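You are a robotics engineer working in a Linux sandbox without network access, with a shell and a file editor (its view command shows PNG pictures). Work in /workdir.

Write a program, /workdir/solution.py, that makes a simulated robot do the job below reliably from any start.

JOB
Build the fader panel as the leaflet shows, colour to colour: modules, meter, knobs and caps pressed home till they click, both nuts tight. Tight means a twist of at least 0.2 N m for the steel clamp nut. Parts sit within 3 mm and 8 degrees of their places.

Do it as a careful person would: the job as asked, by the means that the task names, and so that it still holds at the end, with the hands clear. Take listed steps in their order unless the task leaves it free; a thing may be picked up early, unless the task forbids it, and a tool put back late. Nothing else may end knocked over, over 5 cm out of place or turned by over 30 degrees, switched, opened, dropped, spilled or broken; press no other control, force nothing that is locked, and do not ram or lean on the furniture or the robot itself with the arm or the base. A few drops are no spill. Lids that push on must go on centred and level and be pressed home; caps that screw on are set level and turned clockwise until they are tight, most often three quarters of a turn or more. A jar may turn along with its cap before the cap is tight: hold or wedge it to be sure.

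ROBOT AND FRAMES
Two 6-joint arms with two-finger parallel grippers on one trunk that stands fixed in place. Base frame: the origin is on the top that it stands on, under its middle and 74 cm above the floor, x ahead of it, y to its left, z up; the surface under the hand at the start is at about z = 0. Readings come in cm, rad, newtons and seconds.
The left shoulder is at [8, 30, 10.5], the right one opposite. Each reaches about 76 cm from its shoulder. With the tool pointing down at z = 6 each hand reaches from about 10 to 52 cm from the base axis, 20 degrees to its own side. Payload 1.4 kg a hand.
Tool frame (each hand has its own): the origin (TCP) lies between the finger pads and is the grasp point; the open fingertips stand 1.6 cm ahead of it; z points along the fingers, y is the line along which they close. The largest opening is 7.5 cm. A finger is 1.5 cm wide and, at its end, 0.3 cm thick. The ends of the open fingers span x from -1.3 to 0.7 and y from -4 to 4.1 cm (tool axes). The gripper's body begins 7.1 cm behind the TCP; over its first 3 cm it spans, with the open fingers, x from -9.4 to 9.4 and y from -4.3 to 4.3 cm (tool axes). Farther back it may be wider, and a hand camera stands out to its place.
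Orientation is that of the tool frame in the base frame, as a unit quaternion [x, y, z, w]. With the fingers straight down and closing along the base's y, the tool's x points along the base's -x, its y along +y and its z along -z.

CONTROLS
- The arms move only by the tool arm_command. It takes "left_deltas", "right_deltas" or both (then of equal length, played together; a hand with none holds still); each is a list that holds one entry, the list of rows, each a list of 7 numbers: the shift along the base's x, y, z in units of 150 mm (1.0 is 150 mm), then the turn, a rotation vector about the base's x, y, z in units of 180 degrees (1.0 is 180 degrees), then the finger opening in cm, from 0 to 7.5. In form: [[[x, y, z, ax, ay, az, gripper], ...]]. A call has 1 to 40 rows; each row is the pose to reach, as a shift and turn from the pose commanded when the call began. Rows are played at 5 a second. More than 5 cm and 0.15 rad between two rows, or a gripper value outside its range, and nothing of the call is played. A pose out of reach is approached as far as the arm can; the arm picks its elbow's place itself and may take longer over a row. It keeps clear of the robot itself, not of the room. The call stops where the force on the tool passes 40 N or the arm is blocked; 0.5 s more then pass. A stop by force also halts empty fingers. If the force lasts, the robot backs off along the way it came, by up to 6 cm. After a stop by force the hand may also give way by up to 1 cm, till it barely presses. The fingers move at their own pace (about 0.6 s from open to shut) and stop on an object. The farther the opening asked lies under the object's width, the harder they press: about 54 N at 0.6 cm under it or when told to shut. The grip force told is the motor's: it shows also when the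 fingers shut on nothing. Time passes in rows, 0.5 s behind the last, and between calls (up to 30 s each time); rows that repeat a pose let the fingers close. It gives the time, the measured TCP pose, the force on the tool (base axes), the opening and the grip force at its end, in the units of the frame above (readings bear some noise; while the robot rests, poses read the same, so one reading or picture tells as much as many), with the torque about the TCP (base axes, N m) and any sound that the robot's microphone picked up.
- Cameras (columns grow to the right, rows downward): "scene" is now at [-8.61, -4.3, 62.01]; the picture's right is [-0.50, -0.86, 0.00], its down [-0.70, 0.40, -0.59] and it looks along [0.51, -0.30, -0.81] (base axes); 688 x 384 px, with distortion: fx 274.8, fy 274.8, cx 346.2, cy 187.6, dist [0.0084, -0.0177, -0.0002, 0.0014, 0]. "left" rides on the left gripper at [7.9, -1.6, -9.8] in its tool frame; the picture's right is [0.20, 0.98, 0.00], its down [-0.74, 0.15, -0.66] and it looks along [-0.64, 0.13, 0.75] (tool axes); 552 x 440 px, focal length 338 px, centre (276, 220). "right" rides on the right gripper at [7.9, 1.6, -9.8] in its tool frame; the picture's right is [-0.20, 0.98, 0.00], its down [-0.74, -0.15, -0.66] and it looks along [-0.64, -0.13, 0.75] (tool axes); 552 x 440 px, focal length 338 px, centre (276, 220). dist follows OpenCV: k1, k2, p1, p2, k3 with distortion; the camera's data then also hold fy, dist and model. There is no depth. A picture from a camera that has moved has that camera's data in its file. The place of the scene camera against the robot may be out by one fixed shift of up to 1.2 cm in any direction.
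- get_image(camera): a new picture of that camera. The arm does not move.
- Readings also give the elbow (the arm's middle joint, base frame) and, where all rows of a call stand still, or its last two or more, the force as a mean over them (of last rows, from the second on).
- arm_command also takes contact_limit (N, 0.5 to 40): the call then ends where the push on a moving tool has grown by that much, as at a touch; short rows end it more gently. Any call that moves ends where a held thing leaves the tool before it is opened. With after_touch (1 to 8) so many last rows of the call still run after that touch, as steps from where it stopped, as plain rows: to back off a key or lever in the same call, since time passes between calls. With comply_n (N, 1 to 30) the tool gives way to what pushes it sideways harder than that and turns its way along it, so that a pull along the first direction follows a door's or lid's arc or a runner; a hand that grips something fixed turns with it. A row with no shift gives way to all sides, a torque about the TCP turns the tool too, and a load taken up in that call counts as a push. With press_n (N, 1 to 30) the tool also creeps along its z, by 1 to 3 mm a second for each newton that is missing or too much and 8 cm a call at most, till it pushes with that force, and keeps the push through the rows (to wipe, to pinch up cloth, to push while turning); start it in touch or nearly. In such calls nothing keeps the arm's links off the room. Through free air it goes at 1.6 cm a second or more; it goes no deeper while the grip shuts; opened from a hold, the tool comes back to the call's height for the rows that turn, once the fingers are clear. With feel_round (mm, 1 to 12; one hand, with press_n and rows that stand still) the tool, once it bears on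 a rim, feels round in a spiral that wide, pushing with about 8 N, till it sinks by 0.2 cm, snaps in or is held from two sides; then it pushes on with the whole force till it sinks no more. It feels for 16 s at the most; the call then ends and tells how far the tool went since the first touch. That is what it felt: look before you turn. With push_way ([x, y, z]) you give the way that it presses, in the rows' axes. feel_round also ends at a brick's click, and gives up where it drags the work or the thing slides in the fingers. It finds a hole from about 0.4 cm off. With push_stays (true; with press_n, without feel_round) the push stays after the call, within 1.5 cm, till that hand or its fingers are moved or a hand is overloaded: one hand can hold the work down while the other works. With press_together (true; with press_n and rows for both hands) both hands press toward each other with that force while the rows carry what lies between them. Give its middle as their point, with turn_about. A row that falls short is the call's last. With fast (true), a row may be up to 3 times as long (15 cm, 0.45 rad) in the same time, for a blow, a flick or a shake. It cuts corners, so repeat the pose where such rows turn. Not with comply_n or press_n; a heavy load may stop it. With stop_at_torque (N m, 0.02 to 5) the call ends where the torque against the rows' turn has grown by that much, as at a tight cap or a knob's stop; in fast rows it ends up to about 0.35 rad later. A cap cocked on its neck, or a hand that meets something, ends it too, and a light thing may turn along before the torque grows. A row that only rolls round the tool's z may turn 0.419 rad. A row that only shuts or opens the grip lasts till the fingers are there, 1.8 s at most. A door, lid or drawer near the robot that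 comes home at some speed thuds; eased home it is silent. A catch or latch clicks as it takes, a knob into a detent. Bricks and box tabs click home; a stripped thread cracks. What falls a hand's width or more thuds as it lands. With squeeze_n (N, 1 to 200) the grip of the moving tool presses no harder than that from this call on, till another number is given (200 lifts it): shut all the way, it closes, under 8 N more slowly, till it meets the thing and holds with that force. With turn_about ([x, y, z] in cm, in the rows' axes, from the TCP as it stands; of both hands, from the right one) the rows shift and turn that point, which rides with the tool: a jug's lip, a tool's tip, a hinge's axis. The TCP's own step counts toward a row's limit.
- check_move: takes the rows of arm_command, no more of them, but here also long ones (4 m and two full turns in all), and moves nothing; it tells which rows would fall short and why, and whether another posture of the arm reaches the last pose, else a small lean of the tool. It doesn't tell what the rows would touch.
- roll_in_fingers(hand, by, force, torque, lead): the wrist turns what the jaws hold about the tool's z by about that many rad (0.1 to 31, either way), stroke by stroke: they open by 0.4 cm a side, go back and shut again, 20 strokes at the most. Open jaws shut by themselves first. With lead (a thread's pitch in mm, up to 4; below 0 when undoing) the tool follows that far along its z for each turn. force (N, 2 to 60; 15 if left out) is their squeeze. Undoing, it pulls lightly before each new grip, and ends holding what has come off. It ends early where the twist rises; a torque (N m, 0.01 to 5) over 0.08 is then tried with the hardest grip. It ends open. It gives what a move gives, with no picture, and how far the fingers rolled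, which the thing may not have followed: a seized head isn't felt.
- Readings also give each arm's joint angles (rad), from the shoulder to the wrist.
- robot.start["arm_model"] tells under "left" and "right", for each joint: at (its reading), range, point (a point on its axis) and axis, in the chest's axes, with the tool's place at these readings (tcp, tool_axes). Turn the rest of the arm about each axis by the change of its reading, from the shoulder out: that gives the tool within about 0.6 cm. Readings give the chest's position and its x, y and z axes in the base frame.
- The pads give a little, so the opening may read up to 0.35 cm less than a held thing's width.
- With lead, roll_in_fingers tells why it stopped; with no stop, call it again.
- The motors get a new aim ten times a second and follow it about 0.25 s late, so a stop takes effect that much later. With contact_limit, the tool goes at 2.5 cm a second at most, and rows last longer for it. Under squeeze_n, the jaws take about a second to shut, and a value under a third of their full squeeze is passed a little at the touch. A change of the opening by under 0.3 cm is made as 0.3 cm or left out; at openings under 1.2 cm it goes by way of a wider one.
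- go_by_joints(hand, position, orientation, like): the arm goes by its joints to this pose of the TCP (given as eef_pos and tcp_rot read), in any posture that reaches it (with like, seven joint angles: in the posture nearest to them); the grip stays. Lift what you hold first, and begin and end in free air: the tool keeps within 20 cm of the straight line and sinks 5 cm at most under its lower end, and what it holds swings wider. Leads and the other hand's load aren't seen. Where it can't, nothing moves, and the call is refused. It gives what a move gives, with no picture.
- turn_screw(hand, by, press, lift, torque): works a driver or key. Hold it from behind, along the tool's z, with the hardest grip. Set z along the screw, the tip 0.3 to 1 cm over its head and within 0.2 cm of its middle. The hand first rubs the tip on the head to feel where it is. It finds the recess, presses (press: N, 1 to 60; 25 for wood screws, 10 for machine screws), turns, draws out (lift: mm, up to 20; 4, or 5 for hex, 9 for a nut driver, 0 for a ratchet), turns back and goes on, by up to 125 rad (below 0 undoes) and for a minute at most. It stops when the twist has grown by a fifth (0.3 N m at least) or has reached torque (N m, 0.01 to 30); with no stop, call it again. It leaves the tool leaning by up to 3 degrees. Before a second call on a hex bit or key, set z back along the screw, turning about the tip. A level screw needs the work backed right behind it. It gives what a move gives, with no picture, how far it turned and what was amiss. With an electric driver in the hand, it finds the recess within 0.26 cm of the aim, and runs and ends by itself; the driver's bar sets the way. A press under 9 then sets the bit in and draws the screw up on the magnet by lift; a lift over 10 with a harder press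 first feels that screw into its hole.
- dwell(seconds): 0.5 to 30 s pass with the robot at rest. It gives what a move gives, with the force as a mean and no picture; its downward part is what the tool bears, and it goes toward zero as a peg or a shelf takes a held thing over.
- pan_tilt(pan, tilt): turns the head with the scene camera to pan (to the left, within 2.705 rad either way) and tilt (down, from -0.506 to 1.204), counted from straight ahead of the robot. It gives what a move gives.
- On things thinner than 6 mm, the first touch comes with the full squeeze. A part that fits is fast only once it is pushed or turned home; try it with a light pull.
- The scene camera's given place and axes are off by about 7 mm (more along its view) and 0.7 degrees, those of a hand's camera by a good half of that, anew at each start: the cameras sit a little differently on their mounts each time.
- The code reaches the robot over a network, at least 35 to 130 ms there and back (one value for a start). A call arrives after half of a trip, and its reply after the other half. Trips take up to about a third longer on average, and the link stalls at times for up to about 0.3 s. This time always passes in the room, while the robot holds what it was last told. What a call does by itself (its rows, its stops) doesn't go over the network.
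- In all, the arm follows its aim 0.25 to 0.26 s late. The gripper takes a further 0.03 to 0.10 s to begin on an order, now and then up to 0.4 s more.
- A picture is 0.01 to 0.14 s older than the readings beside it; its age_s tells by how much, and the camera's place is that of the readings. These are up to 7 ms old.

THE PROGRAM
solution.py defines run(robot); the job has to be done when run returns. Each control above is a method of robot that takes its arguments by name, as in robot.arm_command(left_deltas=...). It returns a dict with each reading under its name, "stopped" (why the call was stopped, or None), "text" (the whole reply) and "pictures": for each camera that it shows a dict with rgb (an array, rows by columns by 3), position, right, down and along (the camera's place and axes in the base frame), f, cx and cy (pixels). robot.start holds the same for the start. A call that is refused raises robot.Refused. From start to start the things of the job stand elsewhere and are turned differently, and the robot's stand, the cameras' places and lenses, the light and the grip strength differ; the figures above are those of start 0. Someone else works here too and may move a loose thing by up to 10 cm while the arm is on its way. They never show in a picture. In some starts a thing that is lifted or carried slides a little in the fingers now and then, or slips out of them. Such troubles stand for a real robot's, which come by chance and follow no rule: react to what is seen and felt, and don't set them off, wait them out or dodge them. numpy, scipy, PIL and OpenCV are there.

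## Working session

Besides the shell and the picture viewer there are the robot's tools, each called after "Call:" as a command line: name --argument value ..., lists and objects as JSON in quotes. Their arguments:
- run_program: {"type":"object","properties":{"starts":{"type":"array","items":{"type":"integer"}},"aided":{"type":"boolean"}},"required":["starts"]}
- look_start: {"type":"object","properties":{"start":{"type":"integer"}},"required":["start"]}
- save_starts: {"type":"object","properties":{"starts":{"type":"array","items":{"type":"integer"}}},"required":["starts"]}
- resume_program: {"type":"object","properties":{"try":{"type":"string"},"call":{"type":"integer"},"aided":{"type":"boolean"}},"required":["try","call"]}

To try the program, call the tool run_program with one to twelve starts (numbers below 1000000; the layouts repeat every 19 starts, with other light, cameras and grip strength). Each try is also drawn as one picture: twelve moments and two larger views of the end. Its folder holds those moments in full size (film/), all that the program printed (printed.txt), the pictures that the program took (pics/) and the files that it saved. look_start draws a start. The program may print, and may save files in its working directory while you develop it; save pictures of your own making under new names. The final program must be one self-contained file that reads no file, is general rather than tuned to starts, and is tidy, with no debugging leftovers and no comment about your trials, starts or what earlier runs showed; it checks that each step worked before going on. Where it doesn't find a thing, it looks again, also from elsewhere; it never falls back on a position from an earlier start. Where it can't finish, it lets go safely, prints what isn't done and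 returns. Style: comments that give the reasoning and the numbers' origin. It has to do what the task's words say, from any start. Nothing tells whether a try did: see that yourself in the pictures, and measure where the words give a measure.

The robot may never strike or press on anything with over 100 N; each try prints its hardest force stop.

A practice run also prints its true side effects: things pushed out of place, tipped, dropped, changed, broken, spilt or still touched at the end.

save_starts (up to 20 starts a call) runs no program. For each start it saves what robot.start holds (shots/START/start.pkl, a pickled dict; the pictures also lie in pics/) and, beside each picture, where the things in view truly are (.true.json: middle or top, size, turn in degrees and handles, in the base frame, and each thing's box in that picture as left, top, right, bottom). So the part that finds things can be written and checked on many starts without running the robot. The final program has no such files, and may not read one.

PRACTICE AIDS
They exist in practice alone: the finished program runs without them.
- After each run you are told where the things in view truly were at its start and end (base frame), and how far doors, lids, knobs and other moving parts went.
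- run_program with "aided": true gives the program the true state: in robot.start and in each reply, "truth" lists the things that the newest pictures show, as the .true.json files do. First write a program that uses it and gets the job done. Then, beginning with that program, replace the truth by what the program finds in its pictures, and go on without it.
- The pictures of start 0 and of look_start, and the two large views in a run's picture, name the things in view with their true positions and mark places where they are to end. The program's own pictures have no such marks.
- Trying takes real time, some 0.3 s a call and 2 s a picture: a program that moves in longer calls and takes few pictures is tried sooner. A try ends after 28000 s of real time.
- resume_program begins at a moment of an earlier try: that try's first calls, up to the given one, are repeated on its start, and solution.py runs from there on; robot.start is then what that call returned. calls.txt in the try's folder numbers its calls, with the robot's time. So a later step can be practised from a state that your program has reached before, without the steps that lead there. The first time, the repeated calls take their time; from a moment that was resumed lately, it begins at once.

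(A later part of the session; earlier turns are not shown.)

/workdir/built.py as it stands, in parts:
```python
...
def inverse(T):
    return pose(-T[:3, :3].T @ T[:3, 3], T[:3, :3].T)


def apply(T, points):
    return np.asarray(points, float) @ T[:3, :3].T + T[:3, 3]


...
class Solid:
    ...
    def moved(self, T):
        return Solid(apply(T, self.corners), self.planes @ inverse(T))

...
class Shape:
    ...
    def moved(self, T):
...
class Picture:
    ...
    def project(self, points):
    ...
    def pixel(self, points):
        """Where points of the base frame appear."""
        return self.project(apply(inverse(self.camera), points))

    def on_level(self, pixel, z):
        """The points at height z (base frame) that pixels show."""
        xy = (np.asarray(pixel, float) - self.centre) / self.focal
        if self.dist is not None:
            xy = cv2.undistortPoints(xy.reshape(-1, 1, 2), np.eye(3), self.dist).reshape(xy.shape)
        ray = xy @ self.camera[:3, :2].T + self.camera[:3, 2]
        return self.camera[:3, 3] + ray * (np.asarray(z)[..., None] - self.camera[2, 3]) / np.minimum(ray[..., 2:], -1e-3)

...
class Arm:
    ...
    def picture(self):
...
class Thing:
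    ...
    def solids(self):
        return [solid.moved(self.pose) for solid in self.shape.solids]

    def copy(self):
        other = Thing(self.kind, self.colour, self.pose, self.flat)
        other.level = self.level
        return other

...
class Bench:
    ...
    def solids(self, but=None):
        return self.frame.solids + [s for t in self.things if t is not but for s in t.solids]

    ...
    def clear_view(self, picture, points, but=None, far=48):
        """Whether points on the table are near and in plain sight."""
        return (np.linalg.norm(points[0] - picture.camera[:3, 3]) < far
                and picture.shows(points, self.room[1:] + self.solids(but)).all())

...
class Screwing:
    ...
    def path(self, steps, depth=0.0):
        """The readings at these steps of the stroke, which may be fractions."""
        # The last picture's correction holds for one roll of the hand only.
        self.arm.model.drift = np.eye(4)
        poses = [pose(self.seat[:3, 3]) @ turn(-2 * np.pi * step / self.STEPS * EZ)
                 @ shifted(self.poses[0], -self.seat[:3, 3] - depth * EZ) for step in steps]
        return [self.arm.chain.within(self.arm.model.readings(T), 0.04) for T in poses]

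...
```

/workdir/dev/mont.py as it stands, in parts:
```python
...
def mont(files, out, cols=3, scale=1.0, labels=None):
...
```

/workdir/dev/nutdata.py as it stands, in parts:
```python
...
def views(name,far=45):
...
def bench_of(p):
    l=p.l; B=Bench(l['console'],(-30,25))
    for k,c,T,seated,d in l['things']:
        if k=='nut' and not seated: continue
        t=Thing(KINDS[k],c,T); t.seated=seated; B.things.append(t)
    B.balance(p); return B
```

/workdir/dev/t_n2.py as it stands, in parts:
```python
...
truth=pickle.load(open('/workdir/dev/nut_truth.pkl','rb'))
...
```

```bash
cd /workdir; cat src/d_arm.py
```

```text
from c_models import *
from base import say  # DEV

# ---------------------------------------------------------------------------
# An arm: where it truly is, and how to get it to a pose in spite of friction.
# ---------------------------------------------------------------------------

OPEN = 7.5
TIP = 1.48  # the fingertips' place along the tool's z, from touching the console


class Chain:
    """The arm's joints, from robot.start["arm_model"]."""

    MOVING = [0, 1, 3, 4, 5, 6]  # the third of the seven readings is a dummy

    def __init__(self, start, hand):
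        model = start["arm_model"][hand]
        chest = pose(start["chest position"], np.array(start["chest axes"]).T)
        self.at, self.range = (np.array(model[k])[self.MOVING] for k in ("at", "range"))
        self.points = apply(chest, np.array(model["point"])[self.MOVING])
        self.axes = unit(np.array(model["axis"])[self.MOVING] @ chest[:3, :3].T)
        axes = Rotation.from_matrix(np.array(model["tool_axes"]).T).as_matrix()
        self.tool = chest @ pose(model["tcp"], axes)
        # With these readings the upper arm stands upright and the rest points along +x.
        self.square = np.array([0, 0, np.pi / 2, 0, np.pi / 2, 0])
        tool, axes, points = self.frames(self.square)
        self.sign = np.sign([axes[0, 2], axes[1, 1], axes[2, 1], axes[3, 1], axes[4, 2], axes[5, 0]])
        self.foot = points[0]
        wrist = np.array([points[4, 0], points[0, 1], points[5, 2]])
        self.wrist_in_tool = apply(inverse(tool), wrist)
        self.tool_axes = tool[:3, :3]
        # The arm's plane as complex numbers: outward + 1j * upward.
        plane = [complex(p[0] - self.foot[0], p[2]) for p in (*points[1:4], wrist)]
        self.shoulder, self.links = plane[0], np.diff(plane)

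    def frames(self, q):
        """The tool's pose, and each joint's axis and a point on it; q may be an array of readings."""
        R, t = np.eye(3), np.zeros(3)
        axes, points = np.empty((2, 6, *np.shape(q)[:-1], 3))
        for j, angle in enumerate((np.asarray(q) - self.at).T):
            axes[j], points[j] = R @ self.axes[j], R @ self.points[j] + t
            R = R @ rotation(np.multiply.outer(angle, self.axes[j]))
            t = points[j] - R @ self.points[j]
        return pose(t, R) @ self.tool, axes, points

    def forward(self, q):
        return self.frames(q)[0]

    def jacobian(self, q, point=None):
        """Shift of a point (the TCP if none is given) and turn, per rad of each joint."""
        T, axes, points = self.frames(q)
        return np.r_[np.cross(axes, (T[:3, 3] if point is None else point) - points).T, axes.T]

    def solve(self, T):
        """Joint angles (elbow up) for a tool pose or an array of them; NaN where the arm is too short."""
        x, y, z = np.moveaxis(T[..., :3, :3] @ self.wrist_in_tool + T[..., :3, 3] - self.foot * (1, 1, 0), -1, 0)
        heading = np.arctan2(y, x)
        R = np.moveaxis(T[..., :3, :3] @ self.tool_axes.T, (-2, -1), (0, 1))
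        out = np.cos(heading) * R[0] + np.sin(heading) * R[1]
        across = np.cos(heading) * R[1] - np.sin(heading) * R[0]
        pitch = np.arctan2(-R[2, 0], out[0])
        swing = np.arcsin(np.clip(across[0], -1, 1))
        roll = np.arctan2(-across[2], across[1])
        upper, fore, hand = self.links
        span = np.hypot(x, y) + 1j * z - self.shoulder - hand * np.exp(-1j * pitch)
        bend = (abs(span) ** 2 - abs(upper) ** 2 - abs(fore) ** 2) / (2 * abs(upper) * abs(fore))
        elbow = np.arccos(np.clip(bend, -1, 1)) + np.angle(fore / upper)
        lift = np.angle((upper + fore * np.exp(-1j * elbow)) / span)
        angles = np.stack([heading, lift, elbow, wrap(pitch - lift - elbow), swing, roll], axis=-1)
        return np.where(np.abs(bend)[..., None] < 1, self.square + self.sign * angles, np.nan)

    def leeway(self, q):
        """How near (rad) the joints come to their ends; below 0 where they can't get there."""
        return np.nan_to_num(np.minimum(q - self.range[:, 0], self.range[:, 1] - q).min(axis=-1), nan=-1)

    def overbend(self, q):
        """How far (rad) the wrist may fall short of these readings. With the elbow nearly straight,
        a centimetre of error in the arm's place brings it to its stop up to 0.2 rad early."""
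        return np.maximum(q[..., 3] - self.range[3, 1] + 0.3 * np.maximum(1.25 - q[..., 2], 0), 0)

    def within(self, q, margin):
        return np.clip(q, self.range[:, 0] + margin, self.range[:, 1] - margin)

    def weight_torque(self, q):
        """Rough torque (N m) of the arm's own weight on each joint; it only scales the sag."""
        T, axes, p = self.frames(q)
        centres = np.array([(p[1] + p[2]) / 2, (p[2] + p[3]) / 2, p[3], p[4], apply(T, -11 * EZ)])
        weights = np.triu(np.tile([13.7, 9.8, 4.4, 3.9, 8.8], (6, 1)), -1)
        levers = weights @ centres - weights.sum(1)[:, None] * p
        return (axes[:, 1] * levers[:, 0] - axes[:, 0] * levers[:, 1]) / 100


class Calibration:
    """What lies between the joint readings and the true poses of tool and camera.

    A state is (readings, the side of its backlash that each joint is on).
    """

    ZERO, FOOT, SAG, LASH, MOUNT = (slice(k, k + 6) for k in range(0, 30, 6))
    # Usual values and their spread. The task gives 2 to 6 degrees for the tool and about
    # 4 mm for the camera; sag (rad per N m) and backlash are from pictures of the console.
    USUAL = np.r_[np.zeros(12), np.array([0, 0, 0, 0.4, 0.7, 0]) * DEG,
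                  np.array([0.15, 0.04, 0.02, 0.05, 0.08, 0.09]) * DEG, np.zeros(6)]
    SPREAD = np.r_[np.array([1.5, 1.5, 1.5, 2.5, 2.5, 2.5]) * DEG, 1.3, 1.3, 0.6, np.array([0.25, 0.25, 0.8]) * DEG,
                   np.array([0.001, 0.05, 0.08, 0.3, 0.3, 0.1]) * DEG, np.full(6, 0.05 * DEG),
                   np.full(3, 0.3), np.full(3, 0.3 * DEG)]
    # The right camera in its tool frame; the left one is its mirror image.
    RIGHT_MOUNT = small_pose(np.array([7.87, 1.623, -9.853, -0.5154, -0.6319, 1.6895]))

    def __init__(self, chain, hand):
        self.chain = chain
        self.design = self.RIGHT_MOUNT
        if hand == "left":
            self.design = np.diag([1, -1, 1, 1]) @ self.design @ np.diag([-1, 1, 1, 1])
        self.value, self.covariance = self.USUAL.copy(), np.diag(self.SPREAD ** 2)
        self.sightings = []
        self.drift = np.eye(4)  # what the last picture showed beyond the model; it holds only near there

    @property
    def mount(self):
        return self.design @ small_pose(self.value[self.MOUNT])

    def slack(self, q, side):
        """True joint angles less their readings."""
        v = self.value
        return v[self.ZERO] + v[self.SAG] * self.chain.weight_torque(q) - v[self.LASH] * side

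    @property
    def base(self):
        return self.drift @ small_pose(self.value[self.FOOT])

    def tool(self, q, side=0.0):
        return self.base @ self.chain.forward(q + self.slack(q, side))

    def rough_readings(self, poses):
        """The joint readings for many poses at once, the sag left out."""
        return self.chain.solve(inverse(self.base) @ poses) - self.value[self.ZERO]

    def readings(self, T):
        """The joint readings with which the tool truly is at T, or None."""
        q = self.rough_readings(T)
        return None if np.isnan(q[0]) else q - self.value[self.SAG] * self.chain.weight_torque(q)

    def expect(self, state, place):
        """A thing's pose in the camera, its change with each parameter, and its scatter.

        A state of None stands for a thing that is at that place in the tool's frame.
        """
        if state is None:
            J = np.c_[np.zeros((6, 24)), -np.eye(6)]
            return inverse(self.mount) @ place, J, spread(inverse(self.mount), 0.06, 0.25 * DEG)
        q, side = state
        back = inverse(self.tool(q, side) @ self.mount)
        joints = -adjoint(back @ self.base) @ self.chain.jacobian(q + self.slack(q, side), np.zeros(3))
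        J = np.c_[joints, -adjoint(back), joints * self.chain.weight_torque(q), -joints * side, -np.eye(6)]
        # The readings come in steps of 0.1 degrees.
        scatter = joints @ joints.T * (0.06 * DEG) ** 2 + spread(np.eye(4), 0.02, 0.03 * DEG)
        return back @ place, J, scatter

    def prior(self, state, place):
        T, J, scatter = self.expect(state, place)
        return T, J @ self.covariance @ J.T + scatter

    def learn(self, state, place, fit):
        """Adds a sighting of a thing whose place is known, and solves for all of them anew."""
        self.sightings.append((state, place, fit.T, np.linalg.inv(fit.information + 1e-3 * np.eye(6))))
        del self.sightings[12:-40]
        for _ in range(3 if len(self.sightings) < 8 else 1):
            H, g = np.diag(self.SPREAD ** -2), (self.USUAL - self.value) / self.SPREAD ** 2
            for state, place, seen, blur in self.sightings:
                T, J, scatter = self.expect(state, place)
                miss, W = six_of(seen @ inverse(T)), np.linalg.inv(scatter + blur)
                if seen is not fit.T:
                    W = W / max(1.0, miss @ W @ miss / 20)
                H, g = H + J.T @ W @ J, g + J.T @ W @ miss
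            self.covariance = np.linalg.inv(H)
            self.value = self.value + self.covariance @ g


class Arm:
    """Drives one arm by its joints.

    A joint follows its command (aim) only when that leads it by more than its friction
    allows, so every move is commanded that much farther. The lead that each joint needs,
    backwards and forwards, is learnt from where the moves end.
    """

    DRAG = np.array([0.007, 0.016, 0.012, 0.009, 0.012, 0.009])  # rad, from step responses
    STIFFNESS = np.array([80, 85, 75, 7, 7, 7.0])  # N m per rad, from pressing on the console
    SLIP = 0.0025  # rad: scatter of the place where a joint sticks again
    STEP = np.array([4.6, 0.14])  # a row may go 5 cm and 0.15 rad
    SUBSETS = np.array(list(itertools.product((0, 1), repeat=6)), bool)[1:]

    def __init__(self, robot, hand):
        self.robot, self.hand = robot, hand
        self.chain = Chain(robot.start, hand)
        self.model = Calibration(self.chain, hand)
        self.q, self.side = self.joints_in(robot.start), np.zeros(6)
        self.aim, self.aim_known = self.q.copy(), False
        self.leads = np.array([-self.DRAG, self.DRAG])
        self.grip, self.parked, self.load = OPEN, False, None
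        self.clicks = 0
        self.read(robot.start)

    def joints_in(self, reply):
        return np.array(reply[self.hand + "_joint angles"])[Chain.MOVING]

    @property
    def lash(self):
        return np.maximum(self.model.value[Calibration.LASH], 2e-4)

    @property
    def state(self):
        return self.q.copy(), self.side.copy()

    @property
    def here(self):
        """The joint readings that stand for the present pose, backlash taken out."""
        return self.q - self.lash * self.side

    @property
    def tool(self):
        return self.model.tool(self.q, self.side)

    def moved_to(self, q):
        self.side = np.clip(self.side + (q - self.q) / self.lash, -1, 1)
        self.q = q

    def read(self, reply):
        self.reply = reply
        self.moved_to(self.joints_in(reply))
        self.opening = reply[self.hand + "_opening"]
        self.force = np.array(reply.get(self.hand + "_mean force", reply[self.hand + "_wrist_force"]))  # DEV
        self.clicks += any(word in str(reply.get("heard")) for word in ("snap", "click"))
        return reply

    def relax(self):
        """Takes all push off the joints. It commands them outright, while rows only tell changes."""
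        aim = self.chain.within(self.q + self.leads.mean(axis=0), 0.01)
        T = self.chain.forward(aim)
        try:
            self.read(self.robot.go_by_joints(hand=self.hand, position=T[:3, 3].tolist(),
                                              orientation=Rotation.from_matrix(T[:3, :3]).as_quat().tolist(),
                                              like=np.insert(aim, 2, 0.0).tolist()))
            self.aim, self.aim_known = aim, not self.reply["stopped"]
        except self.robot.Refused:
            # So near its own body, the arm has to leave by rows from the command that it has.
            pass

    def rows(self, aims):
        origin = self.chain.forward(self.aim)
        return {self.hand + "_deltas": [[np.r_[gap(origin, self.chain.forward(aim)) / np.repeat([15, np.pi], 3),
                                               self.grip].tolist() for aim in aims]]}

    def spaced(self, last, path, rows=1.0):
        """The path with points put in between, so that no step is longer than that many rows may be."""
        steps = []
        for q in path:
            n, size = 0, 1.0
            while size >= 1:
                n = max(n + 1, int(n * size))
                between = [last + (q - last) * k / n for k in range(n + 1)]
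                poses = [self.chain.forward(point) for point in between]
                size = max((np.linalg.norm(gap(A, B).reshape(2, 3), axis=1) / (rows * self.STEP)).max()
                           for A, B in zip(poses, poses[1:]))
            steps, last = steps + between[1:], q
        return steps

    def rest(self):
        """Waits until the arm has stopped swinging, which may take more than a second."""
        for _ in range(5):
            before = self.q
            self.read(self.robot.dwell(seconds=0.5))
            say('    rest', np.rint((self.q - before) * 1000)) if np.abs(self.q - before).max() > 0.015 else 0  # DEV
            if np.abs(self.q - before).max() < 0.008:
                return

    def command(self, aims, free=True, **options):
        """Plays joint commands as rows. free tells that the tool touches nothing at the end."""
        steps, before = self.spaced(self.aim, aims, 3 if options.get("fast") else 1), self.q
        for first in range(0, len(steps), 40):
            part = steps[first:first + 40]
            reply = self.robot.arm_command(**self.rows(part), **options)
            if not reply["stopped"]:
                for aim in part[:-1]:
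                    self.moved_to(np.clip(self.q, aim - self.leads[1], aim - self.leads[0]))
            self.aim = part[-1].copy()
            self.read(reply)
            # A stop or a row that falls short sets the command back to where the arm is.
            if reply["stopped"] or "out of reach" in reply["text"] or free and np.abs(self.aim - self.q).max() > 0.09:
                self.aim, self.aim_known = self.q.copy(), False
                return reply
        if free and np.abs(self.q - before).max() > 0.1:
            self.rest()
        if free and self.aim_known:
            lead = self.aim - self.q
            for way, sign in enumerate((-1, 1)):
                # A joint that slid shows its lead; one that should have shows that it needs more.
                shown = ((np.abs(self.q - before) > 0.003) & (sign * self.side > 0.5) & (sign * lead > 0)
                         | (sign * (lead - self.leads[way]) > 0))
                change = np.clip(lead - self.leads[way], -0.008, 0.008)
                self.leads[way] = np.clip(self.leads[way] + 0.5 * shown * change, -3 * self.DRAG, 3 * self.DRAG)
        return reply

    def leading(self, path):
        """The commands with which the joints pass along a path of readings."""
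        aims, last, aim = [], self.here, self.q + self.leads.mean(axis=0)
        for q in path:
            moves = np.abs(q - last) > 0.001
            aim = np.where(moves, q + np.where(q > last, self.leads[1] + self.lash, self.leads[0] - self.lash), aim)
            last = np.where(moves, q, last)
            aims.append(aim)
        return aims

    def follow(self, path, **options):
        if not self.aim_known:
            self.relax()
        return self.command(self.leading(path), **options)

    def cruise(self, legs):
        """Follows paths one after the other. The soft arm swings about once a second,
        and rows that are averaged over that time hardly set it off."""
        rows, last = [], self.here
        for leg in filter(len, legs):
            steps = [last] * 4 + self.spaced(last, leg, 0.95) + [leg[-1]] * 4
            rows, last = rows + [np.mean(steps[k:k + 5], axis=0) for k in range(len(steps) - 4)], leg[-1]
        self.follow(rows)

    def reaches(self, T, margin=0.05):
        """The readings for a pose, if no joint comes nearer than margin to its end."""
        q = self.model.readings(T)
        return None if q is None or self.chain.leeway(q) < margin else q

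    def line(self, goal, step=1.5, origin=None):
        """The readings along the straight line to a pose; None if it leaves the arm's reach."""
        origin = self.tool if origin is None else origin
        way = gap(origin, goal)
        n = int(max(np.linalg.norm(way[:3]) / step, np.linalg.norm(way[3:]) / 0.1)) + 1
        path = [self.reaches(nudged(origin, way * k / n), 0.015) for k in range(1, n + 1)]
        return None if any(q is None for q in path) else path

    def settle(self, goal, shift=0.1, twist=1.0 * DEG, point=np.zeros(3), tries=6):
        """Small corrections until a point of the tool is near its goal; both bounds may be per axis."""
        q = self.model.readings(goal)
        bounds = np.r_[np.broadcast_to(shift, 3), np.broadcast_to(twist, 3)]
        J = self.chain.jacobian(q, apply(self.chain.forward(q), point)) / bounds[:, None]
        for _ in range(tries):
            miss = J @ (q - self.here)
            if miss @ miss < 1:
                return
            # Each joint that is moved adds its scatter, so only those move that are worth it.
            best, step = miss @ miss, None
            for joints in self.SUBSETS:
                A = J[:, joints]
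                change = np.linalg.solve(A.T @ A + np.eye(joints.sum()) / 0.05 ** 2, A.T @ miss)
                cost = ((miss - A @ change) ** 2).sum() + (A ** 2).sum() * self.SLIP ** 2
                if cost < best and np.abs(change).min() > 0.0011:
                    best, step = cost, np.eye(6)[:, joints] @ change
            if step is None:
                return
            self.follow([self.here + step])

    def lowered(self, q, point, depth):
        """Readings with a point of the tool that much lower, by the shoulder alone.

        That joint is level with the work, and while the others stick they add no scatter.
        """
        return q + np.eye(6)[1] * depth / -self.chain.jacobian(q, apply(self.chain.forward(q), point))[2, 1]

    def pushing(self, q, point, force, twist=0.0):
        """The command with which a point of the tool, which is at the readings q, pushes down (N)
        and twists clockwise (N m)."""
        J = self.chain.jacobian(q, apply(self.chain.forward(q), point))
        torque = -force * J[2] / 100 - twist * J[5]
        drag = np.clip(torque / self.STIFFNESS, -self.DRAG, self.DRAG)
        return self.chain.within(q + self.leads.mean(axis=0) + drag + torque / self.STIFFNESS, 0.01)

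    def set_grip(self, opening, **options):
        self.grip = float(np.clip(opening, 0, OPEN))
        return self.command([self.aim], free=False, **options)

    def picture(self):
        picture = Picture(self.robot.get_image(camera=self.hand)["pictures"][self.hand], self.hand)
        picture.state = self.state
        picture.camera = self.tool @ self.model.mount
        back = inverse(self.model.mount)
        picture.blockers = [solid.moved(back) for solid in gripper_solids(self.opening)]
        return picture
```

```bash
cd /workdir; python dev/v.py 042_start19 213,216,219,316,319,325 0 1 3; grep -n "look" runs/042_start19/dev.txt | sed -n '1,3p'; sed -n '/^ *191 /,/^ *260 /p' runs/042_start19/dev.txt | cut -c1-150 | head -40
```

```text
2:11 16s    look left 0.82 539 1.8 [-0.75 -1.86 -0.64] [ 1.71 -1.35 -1.53]
3:15 20s    look left 0.91 484 3.1 [-0.41 -0.13  0.02] [-0.26 -0.72 -0.47]
5:19 26s    look left 0.87 582 2.4 [ 0.06  0.11 -0.23] [0.2  0.25 0.15]
191 275s    ! arm_command stopped in row 13 (right hand): the held thing left the tool; the commanded pose is now the measured one []
191 275s TROUBLE the blue module has left the fingers
191 275s  inspect [ 32.85 -12.34   1.  ]
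191 275s  sweep 0 [28.46  9.65  3.17]
198 286s    look left free 0.0 0
201 290s    look left free 0.0 0
204 295s    look left free 0.37 65
209 307s    look right free 0.63 54
209 307s  inspect [36.77 -2.34  1.5 ]
213 314s    look right 0.74 288 1.7 [-0.06 -0.01 -0.09] [-0.1   0.12  0.  ]
213 314s  inspect [36.95 -2.87  1.5 ]
216 322s    look right 0.73 318 2.1 [-0.04 -0.02 -0.12] [-0.07  0.11  0.02]
216 322s  inspect [25.41 -1.96  1.5 ]
219 328s    look right 0.68 229 1.5 [ 0.06 -0.05 -0.  ] [-0.05 -0.03 -0.06]
219 328s  sweep 1 [28.46  9.65  3.17]
222 333s    look right free 0.16 16
225 340s    look right free 0.0 0
228 351s    look right 0.66 78 0.6 [ 0.   -0.03 -0.01] [-0.06  0.01 -0.02]
231 359s    look right 0.75 90 1.0 [-0.02  0.04 -0.03] [0.03 0.06 0.04]
234 365s    look right free 0.0 0
237 371s    look right 0.85 877 2.2 [0.07 0.06 0.03] [ 0.09 -0.14  0.02]
241 378s    look right 0.85 220 1.8 [ 0.06  0.02 -0.06] [-0.   -0.05 -0.  ]
244 384s    look right free 0.83 43
247 393s    look right free 0.0 0
250 398s    look right 0.9 691 3.1 [ 0.07  0.03 -0.  ] [-0.07 -0.25  0.13]
255 410s    look left 0.75 460 0.6 [-0.02 -0.   -0.01] [ 0.01 -0.04 -0.05]
258 416s    look left free 0.0 0
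261 423s    look left free 0.0 0
264 427s    look left free 0.47 89
264 427s  inspect [33.68 -0.64  1.5 ]
264 427s  sweep 2 [28.46  9.65  3.17]
269 438s    look right free 0.0 0
272 448s    look right free 0.4 20
275 453s    look right 0.83 985 2.1 [0.03 0.08 0.05] [ 0.11 -0.08  0.07]
278 459s    look right free 0.83 31
281 466s    look right free 0.0 0
284 475s    look right free 0.76 59
287 481s    look right 0.89 467 2.8 [ 0.03  0.06 -0.05] [ 0.11 -0.12  0.05]
290 487s    look right 0.78 167 1.4 [-0.05 -0.04 -0.03] [-0.11  0.07  0.04]
293 493s    look right 0.85 105 1.3 [-0.03  0.03 -0.02] [ 0.09  0.06 -0.05]
```

View /workdir/view/a.png

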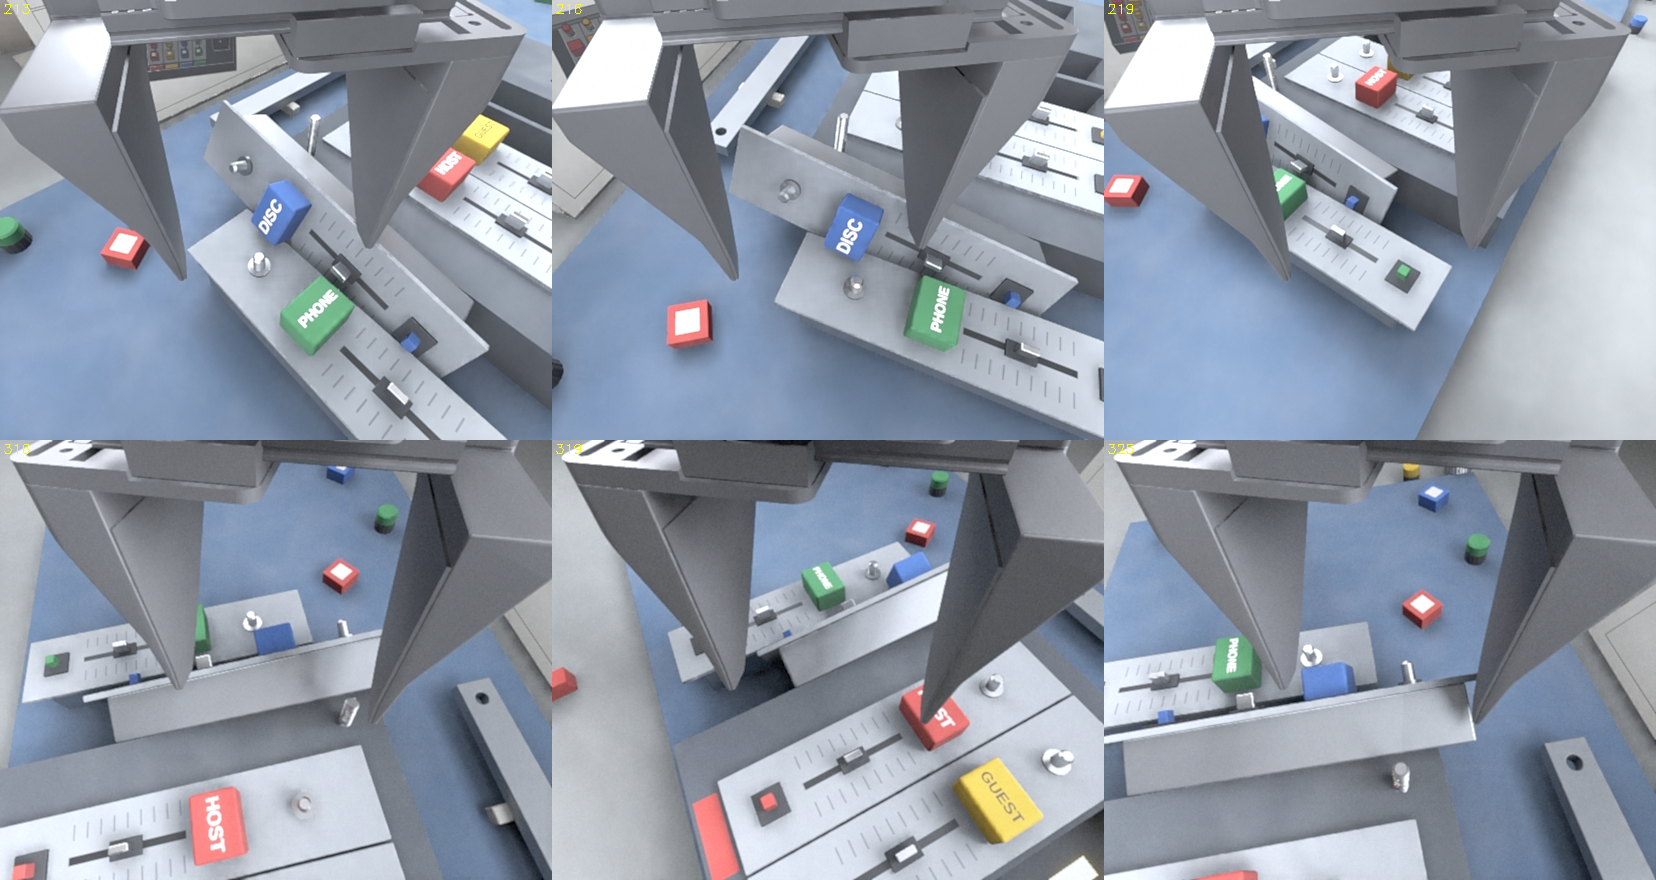

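```bash
cd /workdir; cat > dev/t_n3.py <<'EOF'
from t_n2 import *
def clutter(B,picture):
    back=inverse(picture.camera)
    free=np.ones(picture.rgb.shape[:2],np.uint8)
    for s in picture.blockers+[s.moved(back) for s in B.solids()+B.blocks]:
        if s.corners[:,2].max()>2:
            cv2.fillConvexPoly(free,cv2.convexHull(picture.project(s.corners).astype(np.int32)),0)
    f=picture.edge_field*cv2.erode(free,np.ones((11,11)))[...,None]
    sig=0.8*picture.focal[0]/picture.camera[2,3]
    busy=cv2.GaussianBlur(np.linalg.norm(f,axis=2),(0,0),sig)-np.linalg.norm(cv2.GaussianBlur(f,(0,0),sig),axis=2)
    pk=(busy==cv2.dilate(busy,np.ones((int(3*sig),)*2)))&(busy>.02)
    out=[]
    for v,u in zip(*np.nonzero(pk)):
        px=np.array([u,v],float); pt=picture.on_level(px,1.3)
        if B.clear_view(picture,pt[None]+.3*EZ): out.append((px,busy[v,u],pt))
    return out
if __name__=='__main__':
  for name,T in truth.items():
    mid=apply(T,NUT.middle); print('==',name); pos=[];neg=[]
    V=views(name)
    for p in V[:40]:
        B=bench_of(p); C=clutter(B,p); c=p.pixel(mid); r=338/p.d*1.3
        pos.append((int(p.d),round(float(max([m for px,m,pt in C if np.linalg.norm(px-c)<r],default=0)),2)))
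        neg+=[(round(float(m),2),tuple(apply(inverse(B.console),pt)[:2].round().astype(int).tolist())) for px,m,pt in C if np.linalg.norm(px-c)>=r and m>.04]
    print(sorted(pos)); print(len(neg),sorted(neg)[::-1][:25])
EOF
python dev/t_n3.py 2>&1 | cut -c1-900
```

```text
== rim_board
[(14, 0.22), (14, 0.22), (15, 0.31), (15, 0.37), (16, 0.37), (16, 0.37), (16, 0.38), (16, 0.4), (17, 0.36), (17, 0.37), (17, 0.37), (17, 0.37), (17, 0.37), (17, 0.38), (17, 0.38), (17, 0.39), (18, 0.38), (19, 0.31), (19, 0.35), (19, 0.37), (21, 0.38), (22, 0.38), (23, 0.38), (24, 0.36), (25, 0.31), (26, 0.32), (27, 0.28), (27, 0.35), (28, 0.33), (28, 0.34), (31, 0.32), (33, 0.34), (34, 0.35), (35, 0.31), (35, 0.34), (36, 0.0), (36, 0.37), (38, 0.35), (39, 0.24), (39, 0.31)]
218 [(0.37, (22, -28)), (0.37, (22, -28)), (0.37, (22, -28)), (0.36, (22, -28)), (0.36, (22, -28)), (0.36, (22, -28)), (0.36, (22, -28)), (0.35, (22, -28)), (0.31, (22, -28)), (0.31, (11, -35)), (0.3, (22, -28)), (0.29, (22, -28)), (0.29, (-11, -43)), (0.23, (22, -28)), (0.21, (22, -28)), (0.21, (22, -28)), (0.21, (22, -28)), (0.21, (20, -42)), (0.2, (20, -42)), (0.19, (20, -43)), (0.19, (18, -9)), (0.17, (20, -43)), (0.16, (18, -29)), (0.16, (17, -29)), (0.15, (22, -45))]
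== corner
[(16, 0.22), (20, 0.33), (21, 0.0), (21, 0.0), (21, 0.3), (21, 0.36), (25, 0.38), (28, 0.37), (29, 0.0), (30, 0.0), (32, 0.0), (33, 0.0), (34, 0.0), (34, 0.0), (34, 0.0), (34, 0.0), (34, 0.0), (34, 0.33), (34, 0.38), (35, 0.0), (35, 0.0), (35, 0.13), (36, 0.0), (36, 0.0), (37, 0.0), (38, 0.31), (39, 0.0), (39, 0.0), (39, 0.27), (40, 0.0), (40, 0.0), (40, 0.0), (40, 0.12), (40, 0.34), (41, 0.32), (42, 0.0), (42, 0.16), (43, 0.0), (43, 0.0), (43, 0.09)]
308 [(0.57, (-1, 25)), (0.54, (15, 33)), (0.53, (-17, 23)), (0.51, (7, 13)), (0.51, (0, 23)), (0.49, (-2, 17)), (0.48, (18, 38)), (0.45, (18, 38)), (0.45, (18, 38)), (0.44, (-9, 24)), (0.41, (18, 38)), (0.41, (-10, 18)), (0.4, (18, 39)), (0.39, (17, 38)), (0.39, (17, 38)), (0.37, (18, 39)), (0.36, (18, 39)), (0.36, (17, 38)), (0.36, (6, 14)), (0.35, (18, 39)), (0.35, (14, 39)), (0.35, (14, 14)), (0.34, (-11, 37)), (0.33, (20, 37)), (0.33, (18, 39))]
== rim_corner
[(20, 0.31), (20, 0.34), (20, 0.36), (20, 0.36), (21, 0.32), (21, 0.33), (21, 0.42), (22, 0.35), (23, 0.37), (25, 0.31), (26, 0.0), (26, 0.32), (27, 0.0), (27, 0.38), (27, 0.41), (28, 0.0), (28, 0.39), (29, 0.3), (30, 0.44), (31, 0.29), (31, 0.36), (32, 0.0), (32, 0.31), (32, 0.31), (33, 0.33), (34, 0.37), (35, 0.34), (36, 0.47), (37, 0.31), (38, 0.0), (38, 0.38), (39, 0.39), (39, 0.41), (40, 0.0), (40, 0.28), (40, 0.38), (41, 0.28), (42, 0.28), (43, 0.33), (44, 0.41)]
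237 [(0.43, (18, 38)), (0.39, (18, 38)), (0.39, (18, 38)), (0.36, (19, 40)), (0.36, (19, 37)), (0.35, (17, 38)), (0.34, (22, 18)), (0.33, (13, 38)), (0.24, (14, 40)), (0.24, (13, 38)), (0.21, (16, 27)), (0.19, (13, 39)), (0.18, (14, 40)), (0.18, (13, 38)), (0.18, (13, 38)), (0.18, (13, 38)), (0.18, (-11, 38)), (0.17, (19, 3)), (0.17, (14, 40)), (0.17, (14, 40)), (0.17, (13, 40)), (0.17, (13, 39)), (0.17, (13, 38)), (0.17, (12, 38)), (0.16, (13, 40))]
== lean23
[(15, 0.3), (20, 0.22), (25, 0.0), (31, 0.2), (32, 0.15), (35, 0.14), (41, 0.12), (43, 0.0)]
52 [(0.5, (13, -40)), (0.41, (21, -15)), (0.4, (-16, -10)), (0.36, (21, -20)), (0.34, (21, -29)), (0.33, (14, -15)), (0.32, (21, -29)), (0.3, (4, -6)), (0.3, (1, -7)), (0.27, (-2, -6)), (0.25, (17, -15)), (0.25, (17, -19)), (0.24, (14, -20)), (0.23, (22, -25)), (0.23, (-1, -6)), (0.22, (15, -8)), (0.21, (5, -6)), (0.16, (16, -17)), (0.15, (-21, -12)), (0.14, (11, -29)), (0.13, (19, -38)), (0.13, (17, -13)), (0.13, (-11, -42)), (0.12, (-7, -27)), (0.11, (17, -13))]
== lean48
[(14, 0.38), (15, 0.37), (17, 0.49), (19, 0.36), (19, 0.37), (20, 0.36), (21, 0.31), (21, 0.36), (24, 0.31), (30, 0.0), (30, 0.27), (31, 0.33), (31, 0.38), (31, 0.42), (32, 0.34), (35, 0.24), (35, 0.31), (37, 0.32), (38, 0.25), (38, 0.31), (38, 0.34), (39, 0.19), (40, 0.34), (42, 0.27)]
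128 [(0.41, (18, -8)), (0.39, (19, -8)), (0.35, (21, -30)), (0.35, (19, -8)), (0.34, (18, -8)), (0.33, (-3, -42)), (0.3, (19, -42)), (0.29, (14, -8)), (0.28, (22, -24)), (0.27, (22, -24)), (0.27, (14, -8)), (0.26, (19, -8)), (0.25, (19, -42)), (0.24, (20, -72)), (0.22, (20, -43)), (0.22, (20, -43)), (0.22, (15, -8)), (0.22, (-11, -43)), (0.21, (20, -42)), (0.2, (22, -24)), (0.2, (14, -41)), (0.2, (14, -41)), (0.19, (19, -43)), (0.19, (14, -41)), (0.18, (19, -41))]
== over
[(16, 0.31), (17, 0.31), (23, 0.0), (23, 0.3), (24, 0.26), (27, 0.26)]
21 [(0.31, (26, -30)), (0.3, (22, -28)), (0.29, (22, -28)), (0.26, (22, -29)), (0.26, (22, -41)), (0.24, (20, -43)), (0.23, (22, -26)), (0.2, (22, -27)), (0.18, (11, -44)), (0.16, (20, -43)), (0.13, (22, -39)), (0.13, (20, -43)), (0.1, (20, -42)), (0.1, (18, -29)), (0.06, (22, -40)), (0.06, (21, -40)), (0.06, (18, -29)), (0.05, (18, -29)), (0.05, (14, -46)), (0.04, (17, -24)), (0.04, (13, -47))]
== up19
[(17, 0.44), (20, 0.38), (25, 0.0), (26, 0.0), (26, 0.3), (28, 0.46), (29, 0.36), (30, 0.34), (31, 0.0), (31, 0.34), (32, 0.0), (33, 0.0), (34, 0.0), (35, 0.45), (37, 0.0), (37, 0.33), (38, 0.0), (39, 0.0), (40, 0.0), (42, 0.0), (42, 0.0), (42, 0.0), (43, 0.0), (44, 0.0), (44, 0.0)]
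220 [(0.57, (13, -43)), (0.55, (-1, -30)), (0.53, (-1, -21)), (0.52, (2, -22)), (0.51, (4, -24)), (0.51, (3, -26)), (0.5, (11, -24)), (0.5, (-14, -41)), (0.49, (19, -42)), (0.47, (11, -24)), (0.47, (5, -2)), (0.46, (11, -25)), (0.45, (-13, -31)), (0.44, (11, -26)), (0.43, (5, 6)), (0.43, (5, 2)), (0.42, (11, -23)), (0.41, (17, -27)), (0.4, (11, -24)), (0.4, (5, -6)), (0.38, (4, -43)), (0.37, (12, -24)), (0.35, (17, -10)), (0.34, (-4, -40)), (0.33, (12, -23))]
== up35
[(17, 0.27), (22, 0.29), (24, 0.26), (31, 0.39), (32, 0.37), (33, 0.37), (36, 0.39)]
231 [(0.53, (18, 16)), (0.52, (1, 24)), (0.51, (9, 42)), (0.5, (10, 40)), (0.48, (1, 27)), (0.47, (1, 18)), (0.46, (18, 16)), (0.45, (5, 46)), (0.44, (1, 15)), (0.44, (-19, 25)), (0.42, (19, 15)), (0.42, (-1, 26)), (0.41, (1, 42)), (0.41, (-8, 26)), (0.41, (-8, 17)), (0.4, (-1, 17)), (0.37, (0, 43)), (0.35, (22, 19)), (0.34, (17, 10)), (0.32, (5, 16)), (0.31, (-18, 31)), (0.28, (-16, 31)), (0.26, (-4, 25)), (0.26, (-12, 37)), (0.25, (-4, 16))]
```

```bash
cd /workdir; cat > /tmp/a.py <<'EOF'
import sys; sys.path[:0]=['/workdir/dev','/workdir/src']
from t_n3 import *
ims=[];lab=[]
for name in ('corner','up19','rim_corner'):
    mid=apply(truth[name],NUT.middle); k=0
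    for p in views(name)[::-1]:
        B=bench_of(p); C=clutter(B,p); c=p.pixel(mid); r=338/p.d*1.3
        if not any(np.linalg.norm(px-c)<r for px,m,pt in C) and k<4:
            k+=1; im=p.rgb[...,::-1].copy()
            for px,m,pt in C: cv2.circle(im,tuple(px.astype(int)),int(m*40)+1,(0,0,255),1)
            cv2.circle(im,tuple(c.astype(int)),25,(0,255,0),1); ims.append(im); lab.append(f'{name} {p.n}')
mont(ims,'/workdir/view/a.png',4,.8,lab)
EOF
python /tmp/a.py
```

```text
(no output)
```

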